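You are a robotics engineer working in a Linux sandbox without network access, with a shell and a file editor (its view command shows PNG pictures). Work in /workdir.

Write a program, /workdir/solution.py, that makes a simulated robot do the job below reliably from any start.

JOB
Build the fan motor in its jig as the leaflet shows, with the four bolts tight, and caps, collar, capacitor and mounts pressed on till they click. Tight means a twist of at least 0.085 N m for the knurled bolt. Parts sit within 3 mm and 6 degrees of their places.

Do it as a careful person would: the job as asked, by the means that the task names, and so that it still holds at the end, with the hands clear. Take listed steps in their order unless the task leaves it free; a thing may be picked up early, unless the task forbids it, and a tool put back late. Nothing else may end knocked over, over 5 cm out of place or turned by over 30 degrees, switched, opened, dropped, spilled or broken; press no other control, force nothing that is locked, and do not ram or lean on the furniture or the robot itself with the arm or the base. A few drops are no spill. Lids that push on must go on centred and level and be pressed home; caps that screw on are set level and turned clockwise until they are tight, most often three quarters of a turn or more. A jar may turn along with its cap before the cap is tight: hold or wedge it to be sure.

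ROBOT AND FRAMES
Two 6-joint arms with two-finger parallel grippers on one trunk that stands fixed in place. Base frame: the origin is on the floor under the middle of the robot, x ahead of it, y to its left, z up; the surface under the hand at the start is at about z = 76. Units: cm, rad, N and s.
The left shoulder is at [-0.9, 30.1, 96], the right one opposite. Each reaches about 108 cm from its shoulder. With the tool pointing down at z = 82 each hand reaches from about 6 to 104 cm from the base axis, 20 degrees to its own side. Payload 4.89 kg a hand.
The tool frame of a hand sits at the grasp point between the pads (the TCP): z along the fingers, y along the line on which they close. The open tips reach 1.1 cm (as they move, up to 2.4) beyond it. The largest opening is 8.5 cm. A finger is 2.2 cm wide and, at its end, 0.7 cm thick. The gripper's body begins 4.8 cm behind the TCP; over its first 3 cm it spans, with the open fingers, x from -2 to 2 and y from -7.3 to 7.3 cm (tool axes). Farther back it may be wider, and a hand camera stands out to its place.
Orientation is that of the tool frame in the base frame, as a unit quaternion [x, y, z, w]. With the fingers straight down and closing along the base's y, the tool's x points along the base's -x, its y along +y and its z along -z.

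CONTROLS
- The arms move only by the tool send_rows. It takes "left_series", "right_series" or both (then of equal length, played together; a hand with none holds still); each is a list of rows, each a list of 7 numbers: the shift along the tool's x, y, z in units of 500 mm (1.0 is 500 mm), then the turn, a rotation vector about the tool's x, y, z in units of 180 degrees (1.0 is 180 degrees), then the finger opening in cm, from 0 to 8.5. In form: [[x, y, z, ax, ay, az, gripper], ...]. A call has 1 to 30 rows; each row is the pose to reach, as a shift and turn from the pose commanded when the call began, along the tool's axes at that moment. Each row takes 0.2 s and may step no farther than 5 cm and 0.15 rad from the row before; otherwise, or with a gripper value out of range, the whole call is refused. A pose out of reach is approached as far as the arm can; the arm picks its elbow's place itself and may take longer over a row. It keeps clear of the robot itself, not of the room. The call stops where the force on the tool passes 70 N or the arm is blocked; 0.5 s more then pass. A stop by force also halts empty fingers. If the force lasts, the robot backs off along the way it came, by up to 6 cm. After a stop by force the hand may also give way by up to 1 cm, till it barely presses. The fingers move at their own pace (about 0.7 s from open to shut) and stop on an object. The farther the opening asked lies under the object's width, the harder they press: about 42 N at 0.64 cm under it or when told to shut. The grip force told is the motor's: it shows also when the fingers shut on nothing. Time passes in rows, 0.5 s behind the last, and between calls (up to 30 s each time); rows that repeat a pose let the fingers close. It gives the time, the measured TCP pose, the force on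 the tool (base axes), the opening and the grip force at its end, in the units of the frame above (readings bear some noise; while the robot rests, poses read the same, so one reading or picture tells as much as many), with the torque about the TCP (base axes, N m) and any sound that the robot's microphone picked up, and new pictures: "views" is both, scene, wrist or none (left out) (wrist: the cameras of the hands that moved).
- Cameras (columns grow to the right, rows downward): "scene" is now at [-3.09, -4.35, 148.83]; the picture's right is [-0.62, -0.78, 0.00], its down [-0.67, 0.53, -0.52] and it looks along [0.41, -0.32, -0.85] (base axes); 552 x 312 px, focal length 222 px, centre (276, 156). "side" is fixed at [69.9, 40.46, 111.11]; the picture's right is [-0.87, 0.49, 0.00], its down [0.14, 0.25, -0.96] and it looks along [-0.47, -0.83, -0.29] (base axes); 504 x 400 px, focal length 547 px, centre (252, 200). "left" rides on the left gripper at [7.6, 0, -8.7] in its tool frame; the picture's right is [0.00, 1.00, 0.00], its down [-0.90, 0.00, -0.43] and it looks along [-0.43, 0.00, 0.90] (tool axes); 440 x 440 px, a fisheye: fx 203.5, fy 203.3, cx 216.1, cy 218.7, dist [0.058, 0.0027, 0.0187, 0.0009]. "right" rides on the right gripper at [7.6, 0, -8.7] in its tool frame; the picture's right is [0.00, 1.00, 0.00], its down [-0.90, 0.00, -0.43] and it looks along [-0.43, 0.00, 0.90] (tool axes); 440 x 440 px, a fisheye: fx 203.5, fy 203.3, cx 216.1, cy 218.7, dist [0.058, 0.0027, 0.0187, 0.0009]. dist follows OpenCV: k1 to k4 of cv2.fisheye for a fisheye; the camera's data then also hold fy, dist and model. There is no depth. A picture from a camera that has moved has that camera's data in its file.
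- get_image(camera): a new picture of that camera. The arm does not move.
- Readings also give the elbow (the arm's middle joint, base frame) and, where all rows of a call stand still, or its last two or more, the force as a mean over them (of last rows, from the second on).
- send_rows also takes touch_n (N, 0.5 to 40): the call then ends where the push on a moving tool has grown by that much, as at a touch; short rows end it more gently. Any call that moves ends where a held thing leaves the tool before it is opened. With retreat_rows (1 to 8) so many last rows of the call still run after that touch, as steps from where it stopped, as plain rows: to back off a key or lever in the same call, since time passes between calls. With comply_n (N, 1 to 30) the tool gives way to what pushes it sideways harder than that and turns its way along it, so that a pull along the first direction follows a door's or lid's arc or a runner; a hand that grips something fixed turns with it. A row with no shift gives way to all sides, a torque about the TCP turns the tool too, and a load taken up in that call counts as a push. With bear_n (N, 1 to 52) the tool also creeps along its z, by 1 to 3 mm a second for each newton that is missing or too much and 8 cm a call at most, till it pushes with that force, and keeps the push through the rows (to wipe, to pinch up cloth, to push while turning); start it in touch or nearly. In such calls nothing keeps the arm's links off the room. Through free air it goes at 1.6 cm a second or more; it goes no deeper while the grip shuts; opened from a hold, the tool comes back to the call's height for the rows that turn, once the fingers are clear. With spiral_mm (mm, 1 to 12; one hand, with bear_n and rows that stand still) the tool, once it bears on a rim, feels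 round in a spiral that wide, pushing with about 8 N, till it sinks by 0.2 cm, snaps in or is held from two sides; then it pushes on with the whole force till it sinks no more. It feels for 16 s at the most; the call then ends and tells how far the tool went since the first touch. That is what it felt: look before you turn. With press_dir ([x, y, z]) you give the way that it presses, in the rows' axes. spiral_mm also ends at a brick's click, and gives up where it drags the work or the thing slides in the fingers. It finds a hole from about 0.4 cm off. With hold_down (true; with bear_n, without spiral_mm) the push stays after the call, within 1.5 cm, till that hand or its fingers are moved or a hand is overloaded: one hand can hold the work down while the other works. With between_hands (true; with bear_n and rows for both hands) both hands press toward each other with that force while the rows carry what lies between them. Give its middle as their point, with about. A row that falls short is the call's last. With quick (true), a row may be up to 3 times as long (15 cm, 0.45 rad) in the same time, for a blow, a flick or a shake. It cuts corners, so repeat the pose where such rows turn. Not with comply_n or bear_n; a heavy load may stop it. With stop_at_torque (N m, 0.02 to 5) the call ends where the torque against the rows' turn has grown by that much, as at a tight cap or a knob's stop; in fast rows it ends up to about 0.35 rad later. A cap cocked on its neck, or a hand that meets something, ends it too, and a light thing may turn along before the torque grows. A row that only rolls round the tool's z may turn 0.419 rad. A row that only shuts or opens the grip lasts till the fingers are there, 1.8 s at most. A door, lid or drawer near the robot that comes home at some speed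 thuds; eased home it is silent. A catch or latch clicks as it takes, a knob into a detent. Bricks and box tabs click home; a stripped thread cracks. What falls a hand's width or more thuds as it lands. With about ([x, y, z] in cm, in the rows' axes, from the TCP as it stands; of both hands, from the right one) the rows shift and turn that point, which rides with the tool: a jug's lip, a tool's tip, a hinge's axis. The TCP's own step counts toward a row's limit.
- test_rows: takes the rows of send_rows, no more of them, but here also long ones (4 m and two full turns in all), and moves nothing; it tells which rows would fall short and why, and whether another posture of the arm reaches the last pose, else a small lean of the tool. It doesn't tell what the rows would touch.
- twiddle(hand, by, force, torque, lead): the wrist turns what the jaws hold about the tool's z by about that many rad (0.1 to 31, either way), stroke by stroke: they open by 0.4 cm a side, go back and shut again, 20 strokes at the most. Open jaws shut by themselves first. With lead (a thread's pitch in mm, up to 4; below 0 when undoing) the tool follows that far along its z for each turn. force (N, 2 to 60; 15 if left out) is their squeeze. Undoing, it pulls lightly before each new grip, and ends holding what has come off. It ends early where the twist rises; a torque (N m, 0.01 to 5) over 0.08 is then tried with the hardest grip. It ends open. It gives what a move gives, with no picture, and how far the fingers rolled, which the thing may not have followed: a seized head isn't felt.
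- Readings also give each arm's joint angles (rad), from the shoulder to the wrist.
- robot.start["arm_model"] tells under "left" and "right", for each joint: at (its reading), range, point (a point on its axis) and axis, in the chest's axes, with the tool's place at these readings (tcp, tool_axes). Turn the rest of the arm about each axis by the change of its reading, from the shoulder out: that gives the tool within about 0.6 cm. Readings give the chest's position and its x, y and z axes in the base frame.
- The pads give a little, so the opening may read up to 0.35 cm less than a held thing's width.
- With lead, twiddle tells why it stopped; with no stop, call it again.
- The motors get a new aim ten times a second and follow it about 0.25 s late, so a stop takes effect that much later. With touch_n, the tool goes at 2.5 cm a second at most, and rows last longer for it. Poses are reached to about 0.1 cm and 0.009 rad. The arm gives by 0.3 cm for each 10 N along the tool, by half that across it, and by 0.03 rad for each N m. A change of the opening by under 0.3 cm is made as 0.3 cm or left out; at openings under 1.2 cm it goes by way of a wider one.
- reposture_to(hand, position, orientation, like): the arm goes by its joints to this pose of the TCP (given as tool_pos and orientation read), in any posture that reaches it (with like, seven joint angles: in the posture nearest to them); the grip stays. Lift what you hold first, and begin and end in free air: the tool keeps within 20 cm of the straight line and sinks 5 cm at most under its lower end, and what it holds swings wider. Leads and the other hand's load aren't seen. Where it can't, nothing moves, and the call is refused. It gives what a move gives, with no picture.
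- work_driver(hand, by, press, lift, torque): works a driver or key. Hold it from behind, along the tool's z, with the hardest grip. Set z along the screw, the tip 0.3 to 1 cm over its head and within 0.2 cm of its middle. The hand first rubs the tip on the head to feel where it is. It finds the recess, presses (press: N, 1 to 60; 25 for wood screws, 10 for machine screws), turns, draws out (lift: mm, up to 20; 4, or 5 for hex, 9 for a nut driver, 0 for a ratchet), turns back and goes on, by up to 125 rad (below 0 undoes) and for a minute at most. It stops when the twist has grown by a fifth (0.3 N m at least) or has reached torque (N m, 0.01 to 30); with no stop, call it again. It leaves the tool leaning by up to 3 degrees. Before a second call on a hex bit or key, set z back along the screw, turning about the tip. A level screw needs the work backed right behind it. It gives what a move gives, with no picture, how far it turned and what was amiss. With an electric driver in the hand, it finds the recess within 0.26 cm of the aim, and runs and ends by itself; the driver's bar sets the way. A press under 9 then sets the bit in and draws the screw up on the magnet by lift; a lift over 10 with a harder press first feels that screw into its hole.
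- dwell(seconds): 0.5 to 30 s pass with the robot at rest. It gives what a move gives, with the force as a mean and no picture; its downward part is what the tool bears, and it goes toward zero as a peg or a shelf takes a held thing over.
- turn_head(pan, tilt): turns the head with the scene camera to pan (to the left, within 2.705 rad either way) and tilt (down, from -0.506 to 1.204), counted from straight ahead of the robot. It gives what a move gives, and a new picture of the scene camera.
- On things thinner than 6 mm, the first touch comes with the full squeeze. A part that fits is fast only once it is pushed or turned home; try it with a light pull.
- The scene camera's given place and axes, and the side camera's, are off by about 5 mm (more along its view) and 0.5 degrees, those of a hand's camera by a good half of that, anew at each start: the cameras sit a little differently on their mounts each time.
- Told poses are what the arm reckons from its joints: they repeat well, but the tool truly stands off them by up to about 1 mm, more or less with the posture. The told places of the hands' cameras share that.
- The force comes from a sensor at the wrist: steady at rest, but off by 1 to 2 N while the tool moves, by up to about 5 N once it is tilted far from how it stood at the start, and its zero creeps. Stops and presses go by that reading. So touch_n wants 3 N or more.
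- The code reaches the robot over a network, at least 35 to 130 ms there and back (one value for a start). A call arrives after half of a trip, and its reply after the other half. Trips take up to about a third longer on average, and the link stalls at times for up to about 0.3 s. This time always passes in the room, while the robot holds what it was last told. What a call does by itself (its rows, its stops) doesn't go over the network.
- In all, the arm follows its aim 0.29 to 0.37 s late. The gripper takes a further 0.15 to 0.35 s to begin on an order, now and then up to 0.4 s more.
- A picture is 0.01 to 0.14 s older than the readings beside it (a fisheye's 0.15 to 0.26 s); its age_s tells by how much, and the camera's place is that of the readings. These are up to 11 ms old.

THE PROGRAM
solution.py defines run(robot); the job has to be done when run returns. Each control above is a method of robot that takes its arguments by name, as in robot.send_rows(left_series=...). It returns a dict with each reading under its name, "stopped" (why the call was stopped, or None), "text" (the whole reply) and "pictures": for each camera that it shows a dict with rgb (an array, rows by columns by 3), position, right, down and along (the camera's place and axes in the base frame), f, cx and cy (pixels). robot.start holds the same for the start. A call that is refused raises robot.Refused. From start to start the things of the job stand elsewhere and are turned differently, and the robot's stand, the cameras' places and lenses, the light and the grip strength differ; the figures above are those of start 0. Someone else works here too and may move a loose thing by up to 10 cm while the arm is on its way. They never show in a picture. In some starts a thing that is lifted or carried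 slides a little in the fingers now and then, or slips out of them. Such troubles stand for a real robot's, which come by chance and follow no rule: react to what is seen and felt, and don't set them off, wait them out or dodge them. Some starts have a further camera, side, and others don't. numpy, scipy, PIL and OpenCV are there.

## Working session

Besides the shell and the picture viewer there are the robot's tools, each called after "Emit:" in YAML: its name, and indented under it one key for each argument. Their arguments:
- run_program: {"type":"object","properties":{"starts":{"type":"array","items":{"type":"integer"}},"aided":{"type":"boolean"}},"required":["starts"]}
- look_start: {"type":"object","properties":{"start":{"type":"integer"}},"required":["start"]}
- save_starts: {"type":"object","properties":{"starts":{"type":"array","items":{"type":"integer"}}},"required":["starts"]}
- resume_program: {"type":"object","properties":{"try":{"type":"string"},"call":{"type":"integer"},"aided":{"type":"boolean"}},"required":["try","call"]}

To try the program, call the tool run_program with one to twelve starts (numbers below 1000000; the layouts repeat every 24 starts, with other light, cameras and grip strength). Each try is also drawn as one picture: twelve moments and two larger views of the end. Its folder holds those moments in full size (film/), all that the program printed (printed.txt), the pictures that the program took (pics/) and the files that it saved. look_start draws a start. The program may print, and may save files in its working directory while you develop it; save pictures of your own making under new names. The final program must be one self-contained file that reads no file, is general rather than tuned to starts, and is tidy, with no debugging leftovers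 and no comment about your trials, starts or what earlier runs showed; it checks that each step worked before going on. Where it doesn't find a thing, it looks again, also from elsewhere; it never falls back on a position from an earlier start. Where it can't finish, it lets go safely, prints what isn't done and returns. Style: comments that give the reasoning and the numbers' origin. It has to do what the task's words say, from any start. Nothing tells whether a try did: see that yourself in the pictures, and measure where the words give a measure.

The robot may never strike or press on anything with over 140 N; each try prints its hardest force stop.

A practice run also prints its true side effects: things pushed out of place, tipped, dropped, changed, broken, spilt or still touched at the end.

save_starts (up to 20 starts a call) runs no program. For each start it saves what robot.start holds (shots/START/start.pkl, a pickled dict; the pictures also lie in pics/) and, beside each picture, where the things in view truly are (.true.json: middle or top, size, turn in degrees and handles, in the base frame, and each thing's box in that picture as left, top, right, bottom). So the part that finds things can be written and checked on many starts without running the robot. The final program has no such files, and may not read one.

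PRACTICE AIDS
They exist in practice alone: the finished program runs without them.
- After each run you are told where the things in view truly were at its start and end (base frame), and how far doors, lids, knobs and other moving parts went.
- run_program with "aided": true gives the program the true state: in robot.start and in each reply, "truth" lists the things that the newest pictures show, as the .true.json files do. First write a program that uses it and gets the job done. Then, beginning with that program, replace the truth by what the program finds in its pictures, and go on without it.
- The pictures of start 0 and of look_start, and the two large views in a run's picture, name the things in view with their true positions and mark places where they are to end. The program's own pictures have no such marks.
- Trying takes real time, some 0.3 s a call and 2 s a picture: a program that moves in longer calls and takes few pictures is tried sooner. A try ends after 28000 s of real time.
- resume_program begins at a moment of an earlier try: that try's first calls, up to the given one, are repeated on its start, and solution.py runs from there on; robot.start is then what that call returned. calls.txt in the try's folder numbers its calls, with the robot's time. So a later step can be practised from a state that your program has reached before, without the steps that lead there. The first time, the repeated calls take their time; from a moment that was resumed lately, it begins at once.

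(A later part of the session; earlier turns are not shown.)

```bash
cd /workdir && ls && wc -l src/* && cat src/80_job*
```

```text
pics
py
runs
shots
solution.py
src
start0
tmp
tools
   171 src/10_base.py
   348 src/20_arm.py
   110 src/30_view.py
   134 src/40_outline.py
   287 src/45_parts.py
    75 src/50_look.py
   116 src/55_seats.py
   225 src/60_plan.py
   171 src/70_bench.py
   401 src/80_job.py
  2038 total
# --------------------------------------------------------------------------------------------------
# The job
# --------------------------------------------------------------------------------------------------

HEIGHT_PLAY = 0.15   # half of what the job allows; fingertips tell heights to about 0.05
BOLT_TORQUE = 0.085  # N m
TORQUE_NOISE = 0.012


class Job(Bench):
    """Handles the parts."""

    def stance(self, hand, point, opening, slides=(0,)):
        """The freest upright pose with the fingertips at the point, or slid along their edges."""
        lean, spin, slide = grid(np.r_[0:0.3:0.02], np.arange(24) * np.pi / 12, slides).T
        axes = turn(np.cross(hand.outward(point), UP), lean) @ turn(UP, spin) @ DOWNWARD
        positions = point + slide[:, None] * axes[..., 0] - tip_depth(opening) * axes[..., 2]
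        # The tool yields outward under a load, so it had better stand inward of the point.
        cost = (10 * lean + 5 * np.abs(axes[:, 2, 0]) + np.abs(slide)
                + 0.3 * slide * (axes[..., 0] @ hand.outward(point)))
        cost[~hand.reaches(positions, axes) | ~hand.reaches(positions + 5 * UP, axes)] = np.inf
        if np.isinf(cost.min()):
            raise Trouble('the jig is out of reach')
        positions, axes, cost = (a[cost < cost.min() + 1] for a in (positions, axes, cost))
        room = hand.clearance(positions + UP, axes, opening, self.solids(), enough=0.8)
        roll = hand.posture(positions, axes)[:, 5]
        best = np.argmin(cost + 3 * (0.8 - room) ** 2 + 0.02 * effort(hand, positions, axes)
                         + 0.3 * np.maximum(np.abs(roll) - 1.5, 0))
        return positions[best], axes[best]

    def feel(self, point, opening, rise, slides=(0,)):
        """Comes down on the point from so far above it. Returns how much higher the tips touch."""
        hand = self.hands[0]
        position, axes = self.stance(hand, point, opening, slides)
        self.go(hand, position + rise * UP, axes, opening)
        hand.line(position - 0.6 * UP, step=0.3, touch=TOUCH)
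        return hand.tips()[2] - point[2]

    def settle_in(self):
        """Finds the bench and the parts, and calibrates the hands at the jig."""
        views = [self.find_frame()]
        main, helper = self.hands
        self.hands = [main]
        views += self.overviews(STATIONS)
        self.calibrate(main, views)
        self.take_stock(views)
        views = self.measure_jig(main)
        excess = self.feel(BOSS_TOP * UP, 1.8, 1.5)
        main.shift(3 * UP)
        if abs(excess) > 0.3:
            raise Trouble('the rear bracket is not felt where it is seen')
        adjust(main, views, np.zeros((len(views), 3)), main.origin[2] + excess)
        helper.origin, helper.axes = main.origin, main.axes
        # Close to one shoulder, all is within that arm's reach and the other would meet it.
        if main.jig_distance() > 60:
            try:
                self.measure_jig(helper)
                self.hands.append(helper)
            except Trouble as trouble:
                print(f'Going on without the {helper.name} hand: {trouble}.')

    # Picking and placing

    def ways_to_rest(self, kind, solids):
        """The goals at which a part can wait to be taken anew, the handiest first."""
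        spots = free_spots(self.hands[0], kind, solids)
        taken = [holder_of(part) for part in self.loose]
        goals = [seated(seat) for seat in HOLDERS if seat.kind is kind and seat not in taken]
        if kind not in (ROTOR, BOLT):
            goals.append(standing(kind, spots))
        return goals + [lying(self.hands[0], kind, spots)] * kind.is_round

    def best_move(self, part, first_goal=None):
        """A move to the first goal, or else to a place where the part is easier to take."""
        solids = self.solids(but=part)
        goals = self.ways_to_rest(part.kind, solids)
        for goal in [first_goal] * bool(first_goal) + goals:
            best = None
            for hand in self.hands:   # the helper is only called if it does clearly better
                bound = best.cost - 0.6 if best else COST_MAX
                if bound > 0:
                    best = plan(hand, part, goal, solids, goal is goals[-1], bound,
                                0.4 * self.failures) or best
            if best:
                return best
        return None

    def pick(self, move, part, views):
        """Takes the part, after a last look from just above it."""
        hand, kind = move.hand, part.kind
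        position, axes = tool_pose(move.held, move.start)
        way = unit(UP - axes[2, 1] * axes[:, 1])   # upward, along the pads
        rise = rise_over(part, position, axes, move.width)
        self.go(hand, position + rise * way, axes, move.opening)
        view = hand.picture()
        seen = refine(part, [view], 0.6, count=150)
        if refine(part, [view], 0.1, count=40).score < max(least_score(part), seen.score - 0.15):
            raise Trouble(f'the {kind.name} has moved')
        correction = refine(part, views + [view, view], 0.1, count=40).centre - part.centre
        hand.line(position + correction + (rise - 1.0) * way)
        flat = kind.height < 0.3 and not holder_of(part)   # the tips then have to touch the bench
        hand.line(position + correction - 0.3 * flat * UP, step=0.4, rest=2, touch=TOUCH)
        miss = (hand.pose()[0] - position - correction) @ axes
        if length(miss) > 0.3:
            hand.shift(rise * way)
            raise Trouble(f'the fingers met something on their way to the {kind.name}')
        width = hand.grip(move.width - kind.squeeze)
        if not hand.grips(move.width):
            hand.grip(move.opening)
            hand.shift(rise * way)
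            raise Trouble(f'the fingers shut to {width:.2f} cm on the {kind.name}')
        # The pads centre the part between them; along them it stays where it was.
        hand.held = Part(kind, move.held.foot - miss * [1, 0, 1], move.held.axes)
        self.loose.remove(part)
        hand.shift(lift_of(holder_of(part)) * UP, step=1.0)

    def lower(self, hand, position, seat):
        """Lowers the held part until it bears, and feels for the hole if that is on a rim.

        Returns how far the tool has stayed over the position."""
        kind, axes, lift = hand.held.kind, hand.aimed_pose()[1], lift_of(seat)
        step = 0.12 if kind is WASHER else 0.25
        aim = position - (0.2 if seat else 0.05) * UP
        for attempt in range(5):
            hand.line(aim, step=step, touch=TOUCH)
            off = hand.pose()[0] - position
            short, astray = off[2], length(off[:2]) > 0.6
            # If a spiral has not brought it quite down, it has rather slid down in the fingers.
            allowed = max(seat.caught - seat.home if seat else 0.9, 0.7 * (attempt > 1))
            if short < allowed and not astray:
                return short
            if not seat or astray or short > lift - 0.4 or attempt == 4:
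                break
            if kind is WASHER:
                # It tilts in the fingers under a steady load, so it is only dabbed on: first
                # along the pads, the way that it may have slid, then across them.
                aim = position - 0.2 * UP + 0.2 * axes @ (X, -X, Y, -Y)[attempt]
                hand.line(aim + (short + 0.6) * UP, step=0.3)
            else:
                hand.bear(10, spiral_mm=(0, 3, 4, 4)[attempt])
                hand.relax()
                aim[:2] = hand.pose()[0][:2]
        hand.line(hand.pose()[0] + max(lift - short, 1) * UP, step=1.0)
        raise Trouble(f'the {kind.name} does not go down to its place')

    def place(self, move):
        """Carries the held part to its goal and lets it go. Returns how much too high that was."""
        hand, seat, kind = move.hand, move.seat, move.end.kind
        position, axes = tool_pose(hand.held, move.end)
        self.go(hand, position + lift_of(seat) * UP, axes)
        if not hand.grips(move.width):
            raise Trouble(f'the {kind.name} has slipped')
        short = self.lower(hand, position, seat)
        if seat and seat.fit == 'tight' and short > 1:   # onto the shaft, as far as the grip holds
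            hand.push(position + (short - 0.6) * UP, 12)
            hand.relax()
        hand.held = None
        hand.grip(move.opening)
        top = max(move.end.foot[2] + short + kind.height, seat.mouth if seat else kind.width)
        hand.shift((top + 1.5 - hand.tips()[2]) * UP, step=1.5)
        return short

    def set_aside(self, move):
        self.place(move)
        end = move.end
        if end.axes[2, 2] > 0.3 and not move.seat:   # it has righted itself
            end = resting(end.kind, end.centre * [1, 1, 0], tilt_to(end.axes[:, 2]).T @ end.axes)
        self.loose.append(end)

    def put_down(self, move):
        """Sets the part aside that a hand still holds after a move went wrong."""
        hand, held, solids = move.hand, move.hand.held, self.solids()
        grasp = -held.foot[None] @ held.axes, held.axes.T[None]
        for goal in self.ways_to_rest(held.kind, solids):
            hand.grip(hand.asked_opening)
            if not hand.grips(hand.opening()):
                hand.held, self.unsure = None, True   # it has dropped, and may lie anywhere
                return
            options = Options(hand, *grasp, move.width, goal)
            [column], [cost] = options.cheapest(np.r_[0], np.r_[COST_MAX], move.opening, solids)
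            if np.isfinite(cost):
                move.end, move.seat = options.parts[column], goal.seat
                try:
                    return self.set_aside(move)
                except Trouble as trouble:
                    print(f'Not set aside there: {trouble}.')
                    if not hand.held:
                        self.unsure = True
                        return
        # Failing all that, it is lowered onto a free spot as it hangs.
        axes = hand.aimed_pose()[1]
        spot = free_spots(hand, held.kind, solids)[0] - axes @ held.centre
        self.go(hand, spot + (held.kind.height / 2 + 3) * UP, axes)
        self.unsure = True
        hand.let_go()

    def drag_out(self, part):
        """Draws a part out of a corner, with the shut fingertips pressed lightly on its top."""
        hand, ways = self.hands[0], heading(np.arange(16) * np.pi / 8)
        solids = [solid for solid in self.solids(but=part) if solid not in (BOARD, TABLE)]
        way = ways[np.argmax(sum(gaps(part.body + reach * ways[:, None], 0.0, solids)
                                 for reach in (0.5, 1.5, 3)))]
        top = np.append(part.body[:2], part.solids()[0].corners()[:, 2].max())
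        if abs(self.feel(top + 0.3 * way, 0, 3)) < 0.4:
            hand.shift(-0.15 * UP)
            hand.shift(3 * way, step=0.3, touch=15)
        self.withdraw(top[2] + 3)
        self.unsure = True

    # Pressing and screwing

    def withdraw(self, height):
        """Takes the fingertips off what they press, up to the height."""
        hand = self.hands[0]
        pressed = hand.force()[2] > TOUCH
        if pressed:
            hand.relax()
        # Pressing curls parted fingertips in, against the shaft, and may wedge shut ones apart.
        # They stay so until they are moved, and would take along what is between them.
        if (pressed and hand.asked_opening) or hand.opening() > hand.asked_opening + 0.15:
            hand.grip(max(hand.opening(), hand.asked_opening) + 0.6)
        hand.shift((height - hand.tips()[2]) * UP, step=1.5)

    def drive_down(self, seat, short):
        """Pushes a sleeve down that drags on the shaft, which takes about 25 N.

        It jams unless it is pushed evenly from both sides, on a ledge that is only 0.35 wide."""
        hand, top, clear = self.hands[0], seat.top(), SHAFT_TOP + 1.5
        # Parted fingertips would curl in and catch on the shaft's end, so shut ones go first.
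        if top[2] + short > SHAFT_TOP:
            excess = self.feel(SHAFT_TOP * UP, 0, SLEEVE.height + 0.5)
            hand.push(hand.pose()[0] - (excess + 0.1) * UP, 45)
            self.withdraw(clear)
            short = SHAFT_TOP - top[2]
        # The shaft's end has about as much play as a look at it is off by, so the first try
        # splits the difference and later ones go by the one or the other.
        seen = refine(Part(SLEEVE, (seat.home + short) * UP, np.eye(3)), [hand.picture()], 0.2)
        trust = (0.5, 1, 0)[self.failures % 3]
        self.feel(top + trust * seen.foot * [1, 1, 0], seat.tips, SHAFT_TOP + 0.6 - top[2])
        hand.push(hand.pose()[0] + top - hand.tips(), 45)
        self.withdraw(clear)

    def press_home(self, seat, short):
        """Pushes the part home with the fingertips. Returns how far its top is felt too high."""
        hand, top = self.hands[0], seat.top()
        on_shaft = seat.fit == 'tight' and seat.mouth > top[2]
        if on_shaft and short > 1:
            self.drive_down(seat, short)
        rise = max(short, seat.mouth - top[2]) + 0.8
        slides = (-0.6, -0.3, 0, 0.3, 0.6) if seat.kind is MOUNT else (0,)
        excess = self.feel(top, seat.tips, rise, slides)
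        forces = {'loose': [10, 20], 'thread': []}.get(seat.fit, [20, 30, 40, 50, 52])
        fast = seat.fit != 'click' and seat is not STEPS[0]
        while forces and -2 * HEIGHT_PLAY < excess < (1 if on_shaft else np.inf):
            clicked = any(other.heard_click for other in self.hands)
            # The rear sleeve may stick askew, and the rotor with it; 40 N set it square.
            fast |= forces[0] > 40 if seat.fit == 'tight' else clicked
            if fast and excess < 0.6 * HEIGHT_PLAY:
                break
            hand.bear(forces[0])
            before, excess = excess, hand.tips()[2] - top[2]
            if before - excess < 0.15:
                forces.pop(0)
        self.withdraw(top[2] + rise + 0.5)
        return excess

    def screw_in(self, hand, position, opening):
        """Turns the head between the fingers, stroke by stroke. Returns the twist that it takes."""
        twist = 0.0
        for _ in range(12):   # the thread takes about six turns
            # A light grip runs the bolt down; the hand sinks with it, 0.7 mm a turn.
            hand.roll_back(position, 2 * ROLL_MAX - hand.roll_left(), opening, BOLT.width - 0.6)
            if not hand.roll(2 * ROLL_MAX, sink=0.04, stop_at_torque=0.055):
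                continue
            # The hardest grip tightens it in short steps. The pads slip on the knurl before the
            # thread comes to harm, so the twist that counts is that of the highest readings.
            hand.roll_back(position, max(3 - hand.roll_left(), 0), opening, 0.0)
            readings = [0.0]
            while len(readings) < 18 and twist < BOLT_TORQUE + 3 * TORQUE_NOISE:
                hand.roll(0.15)
                readings.append(hand.reading('ft_torque')[2])
                twist = np.mean(sorted(readings)[-2:])
                if len(readings) > 3 and twist < 0.04:
                    break
            if twist > BOLT_TORQUE + TORQUE_NOISE:
                break
        return twist

    def tighten(self, seat):
        """Screws a bolt in by its knurled head. Returns the twist that it has taken."""
        hand, opening = self.hands[0], BOLT.width + 0.8
        # The pads take the head's upper part, so that the fingers' links pass over the shaft.
        position, axes = self.stance(hand, np.array([*seat.at, 9.2]), opening)
        self.go(hand, position + 2 * UP, axes, opening)
        try:
            blocked = hand.line(position, step=0.4, rest=2, touch=TOUCH)
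            return 0.0 if blocked else self.screw_in(hand, position, opening)
        finally:   # by a bolt that is still held, the hand would lift the motor out of the jig
            hand.grip(opening)
            hand.shift(2.5 * UP)

    # The steps

    def confirm(self, part):
        found, views = self.examine(part)
        if not found:
            self.unsure = True
            raise Trouble(f'the {part.kind.name} is no longer where it was seen')
        if not self.failures:
            self.check_stock(views)
        return found, views

    def bring(self, seat, patience):
        """Moves a part for the seat: onto it if it can, else to where it is easier to take.

        Returns how far over its home it was let go, or None if it is not there yet."""
        if self.unsure or not any(part.kind is seat.kind for part in self.loose):
            self.take_stock()
        parts = [part for part in self.loose if part.kind is seat.kind]
        if not parts:
            self.failures += 2
            self.refuted.clear()
            raise Trouble(f'the {seat.kind.name} is not to be seen')
        # Of two alike, the one nearer the jig goes first: the growing motor will hem it in.
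        part, views = self.confirm(min(parts, key=lambda part: length(part.centre)))
        lean_max = LEAN_MAX if seat.kind is BOLT or not patience else 0.3
        move = self.best_move(part, None if part.leaning else seated(seat, lean_max))
        wanted = part
        near = {other: other.distance(part.centre) - other.kind.height for other in self.loose
                if other is not part}
        for neighbour in sorted(near, key=near.get):
            if not move and near[neighbour] < 5:   # it may be what hems the part in
                part, views = self.confirm(neighbour)
                move = self.best_move(part)
        if not move:
            self.drag_out(wanted)
            raise Trouble(f'the fingers cannot get at the {seat.kind.name}')
        try:
            self.pick(move, part, views)
            for hand in self.hands:
                hand.heard_click = False
            return self.place(move) if move.seat is seat else self.set_aside(move)
        except Trouble:
            if move.hand.held:
                self.put_down(move)
            else:
                self.unsure |= part not in self.loose
            raise

    def do_step(self, seat):
        """Brings a part to the seat and makes it fast, trying again where that fails."""
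        name, short, self.failures = seat.kind.name, None, 0
        for hand in self.hands:
            hand.barred.clear()
        for attempt in range(20):
            try:
                if short is None:
                    short = self.bring(seat, patience=attempt < 4)
                    continue
                tight = seat.fit != 'thread' or self.tighten(seat) > BOLT_TORQUE + TORQUE_NOISE
                short = self.press_home(seat, short)
                play = min(HEIGHT_PLAY, seat.kind.height / 2)
                if short < -play or (short > play and seat.fit == 'loose' and self.failures):
                    short, self.unsure = None, True
                    raise Trouble(f'the {name} is not felt in its place')
                if not tight or short > play:
                    raise Trouble(f'the {name} is loose or too high ({short:.2f} cm)')
                return
            except Trouble as trouble:
                self.failures += 1
                if self.failures > 8 or any(hand.held for hand in self.hands):
                    raise
                if self.failures % 3 == 0 and short is None:
                    self.unsure = True
                print(f'Trying again: {trouble}.')
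        raise Trouble(f'the {name} could not be brought to its place')

    def build(self):
        self.settle_in()
        while self.steps:
            self.do_step(self.steps[0])
            self.fitted.append(self.steps.pop(0).part())

    def leave(self):
        """Takes the hands clear, and empty."""
        for hand in self.unparked:
            if hand.held:
                hand.let_go()
            hand.shift(2 * UP)
            hand.park(self.solids())


def run(robot):
    job = Job(robot)
    for stage in (job.build, job.leave):
        try:
            stage()
        except Exception as trouble:   # whatever it was, the hands still have to let go and leave
            print(f'Stopped: {trouble}.')
    undone = ', '.join(seat.kind.name for seat in job.steps)
    print(f'Not fitted: {undone}.' if undone else 'The fan motor is built.')
```

```bash
cd /workdir && cat src/70_bench*
```

```text
# --------------------------------------------------------------------------------------------------
# Knowing the bench
# --------------------------------------------------------------------------------------------------

UNSEEN = box((-22, 30), (-40, 48), (-60, 13))   # any part, even the standing rotor, is under this
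MOTOR = np.array([0.0, 0.0, 3.0])
STATIONS = [(1, -17), (-15, -19), (-15, 1), (-15, 22), (4, 30), (5, 12)]
FAR_STATIONS = [(17, -14), (0, -32), (-10, 36), (18, 27), (17, 7)]


class Bench:
    """Both hands, and what they know of the things on the bench."""

    def __init__(self, robot):
        self.robot = robot
        self.hands = [Hand(robot, 'right'), Hand(robot, 'left')]   # the one nearer the jig first
        self.unparked = list(self.hands)
        self.steps = list(STEPS)   # those still to do
        self.fitted = []
        self.loose = []            # as they were last seen
        self.unsure = True         # whether a part may have come to lie elsewhere since then
        self.refuted = []          # what looked like a part from afar, but not from close by
        self.failures = 0          # in the step at hand

    def structure(self):
        return FIXTURES + [solid for part in self.fitted for solid in part.solids()]

    def solids(self, but=None):
        found = self.structure()
        if self.unsure:
            return found + [UNSEEN]
        for part in self.loose:
            if part is not but:
                found += part.solids()
                if part.kind is ROTOR and part.upright:   # it topples at the lightest touch
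                    found += [post(*part.foot[:2], 2.2, -1, part.foot[2] + 6.5),
                              post(*part.foot[:2], 1.0, -1, part.foot[2] + 13)]
        return found

    def go(self, hand, position, axes, opening=None):
        """Sends the other arm home and this one to the pose. Fingers shut first, but open last."""
        for other in self.unparked:
            if other is not hand:
                other.park(self.solids())
        self.unparked = [hand]
        opening = hand.asked_opening if opening is None else opening
        hand.asked_opening = min(opening, hand.asked_opening)
        hand.travel(position, axes, self.solids())
        if opening > hand.asked_opening:
            hand.grip(opening)

    def look(self, hand, target, distance, earlier=(), size=3.0, **wishes):
        opening = WIDE_OPEN if size > 2.9 else hand.asked_opening
        pose = viewpoint(hand, target, distance, self.solids(), opening, earlier, size, **wishes)
        self.go(hand, *pose, opening)
        return hand.picture()

    def find_frame(self):
        """Finds the bench roughly, then to a few millimetres. Returns the view that showed it."""
        views = [View(data) for data in self.robot.start['pictures'].values()]
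        for pan in (0.0, -0.7, 0.7, 0.0):
            _, yaw, origin = rough_bench(views)
            for hand in self.hands:
                hand.origin, hand.axes = origin, turn(UP, yaw)
            # The right hand is nearer the bolts, so it is preferred while it reaches the jig.
            self.hands.sort(key=lambda hand: (max(hand.jig_distance(), 83), hand.name != 'right'))
            hand = self.hands[0]
            view = self.look(hand, MOTOR, 26)
            offset, score = bench_offset(view, 2.2, 0.05)
            if score > 0.2:   # a true fit scores about 0.35, a false one about 0.1
                hand.origin, hand.axes = hand.to_base(offset[:3], turn(UP, offset[3]))
                return View(view.data, hand, view.opening)
            views.append(View(self.robot.turn_head(pan=pan, tilt=0.85)['pictures']['scene']))
        raise Trouble('the board with the jig is not to be seen')

    def calibrate(self, hand, views):
        misfit = adjust(hand, views, [bench_offset(view, 0.9, 0.004)[0][:3] for view in views])
        if misfit > 0.6:   # sound fits leave about 0.3 pixels
            raise Trouble('the jig does not look as expected')

    def measure_jig(self, hand):
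        """Fits the hand's bench frame and camera to close views of the jig from all sides."""
        views = []
        for distance, lean in ((24, 0), (17, 0), (17, 0), (18, 0.5), (18, 0.5), (24, 0)):
            views.append(self.look(hand, MOTOR, distance, views[-3:], lean=lean))
        self.calibrate(hand, views)
        return views

    def overviews(self, stations):
        """Pictures from high over the stations, a little to the front to see behind the board."""
        self.unsure, views = True, []
        for station in stations + RANDOM.uniform(-1.5, 1.5, (len(stations), 2)):
            side = UP - 0.35 * X if station[0] < -12 else None
            for hand in self.hands:
                try:
                    views.append(self.look(hand, np.append(station, 0), 25, side=side))
                    break
                except Trouble as trouble:
                    print(f'The {hand.name} hand cannot look there: {trouble}')
        return views

    def recall(self, views):
        """The well-known parts that are still where they were, but for the kind that is sought."""
        if self.failures > 5:   # that one may have been taken for one of the others
            return []
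        return [part for part in self.loose
                if is_sure(part) and part.kind is not self.steps[0].kind
                and refine(part, clear_views(views, part.body + UP, self.structure()), 0.2,
                           count=30).score > DOUBTFUL]

    def take_stock(self, views=None):
        """Finds the loose parts. For missing ones it looks farther out, and round the motor."""
        views = views or self.overviews([(-3, -2)] + STATIONS)
        found, shunned = self.recall(views), CLUTTER + JIG + [RACK]
        for search in range(5):
            wanted = [seat.kind for seat in self.steps]
            for part in found:
                wanted.remove(part.kind)
            if not wanted:
                break
            if search == 1:
                views += self.overviews(FAR_STATIONS)
                for side in heading(np.arange(4) * np.pi / 2):
                    views.append(self.look(self.hands[0], MOTOR, 20, side=UP + 0.5 * side))
            if search == 3:   # last, since much in the motor looks like a part
                shunned = CLUTTER
            self.loose = found + census(wanted, views, self.structure(), shunned,
                                        found + self.fitted, self.refuted)
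            self.unsure = False
            for part in self.loose[len(found):]:
                if not is_sure(part):
                    self.examine(part)
            found = self.loose

    def check_stock(self, views):
        """Someone may have moved a part, perhaps into the hands' way. Its old place tells."""
        for part in self.loose:
            others = [solid for solid in self.solids(but=part) if solid not in (BOARD, TABLE)]
            good = [view for view in views if length(view.position - part.body) < 26
                    and visibility(view, part.body, others, 0.6) > 0.9]
            if good and refine(part, good, 0.4, count=40).score < least_score(part):
                self.unsure = True
                raise Trouble(f'the {part.kind.name} has been moved')

    def examine(self, part):
        """Measures a loose part from close by. Returns its new record, or None, and the views."""
        kind, holder = part.kind, holder_of(part)
        size = kind.width if holder and kind is BOLT else max(kind.width, kind.height)
        hand = min(self.hands, key=lambda hand: max(
            length(hand.posture(part.body + 8 * UP, DOWNWARD)[1:3]), STRETCH_MAX + 3))
        target = part.body if kind is BOLT else part.centre
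        views = []
        for _ in range(1 if holder else 2):
            views.append(self.look(hand, target, 14 + 0.5 * size, views, 0.6 + 0.6 * size))
        if holder:
            found = refine(part, views, 0.25)
        else:
            found = locate(kind, views, part.body, self.structure())
        if not holder and not (found.upright and is_sure(found)) and found.score > DOUBTFUL - 0.15:
            # A look at its end tells which way round it lies.
            side = UP + 0.9 * unit(found.axes[:, 2] * [1, 1, 0] + 0.1 * RANDOM.standard_normal(3))
            views.append(self.look(hand, target, 14 + 0.5 * size, (), 0.6 + 0.6 * size, side=side))
            found = max((locate(kind, views, found.body, self.structure(), reach)
                         for reach in (0.3, 0.8)), key=lambda found: found.score)
        self.loose.remove(part)
        # Where the search has been in vain, a poorer likeness has to do; the fingers will tell.
        if found.score < DOUBTFUL + 0.08 * (not holder and self.failures < 3):
            self.refuted.append(part)
            return None, views
        self.loose.append(found)
        return found, views
```

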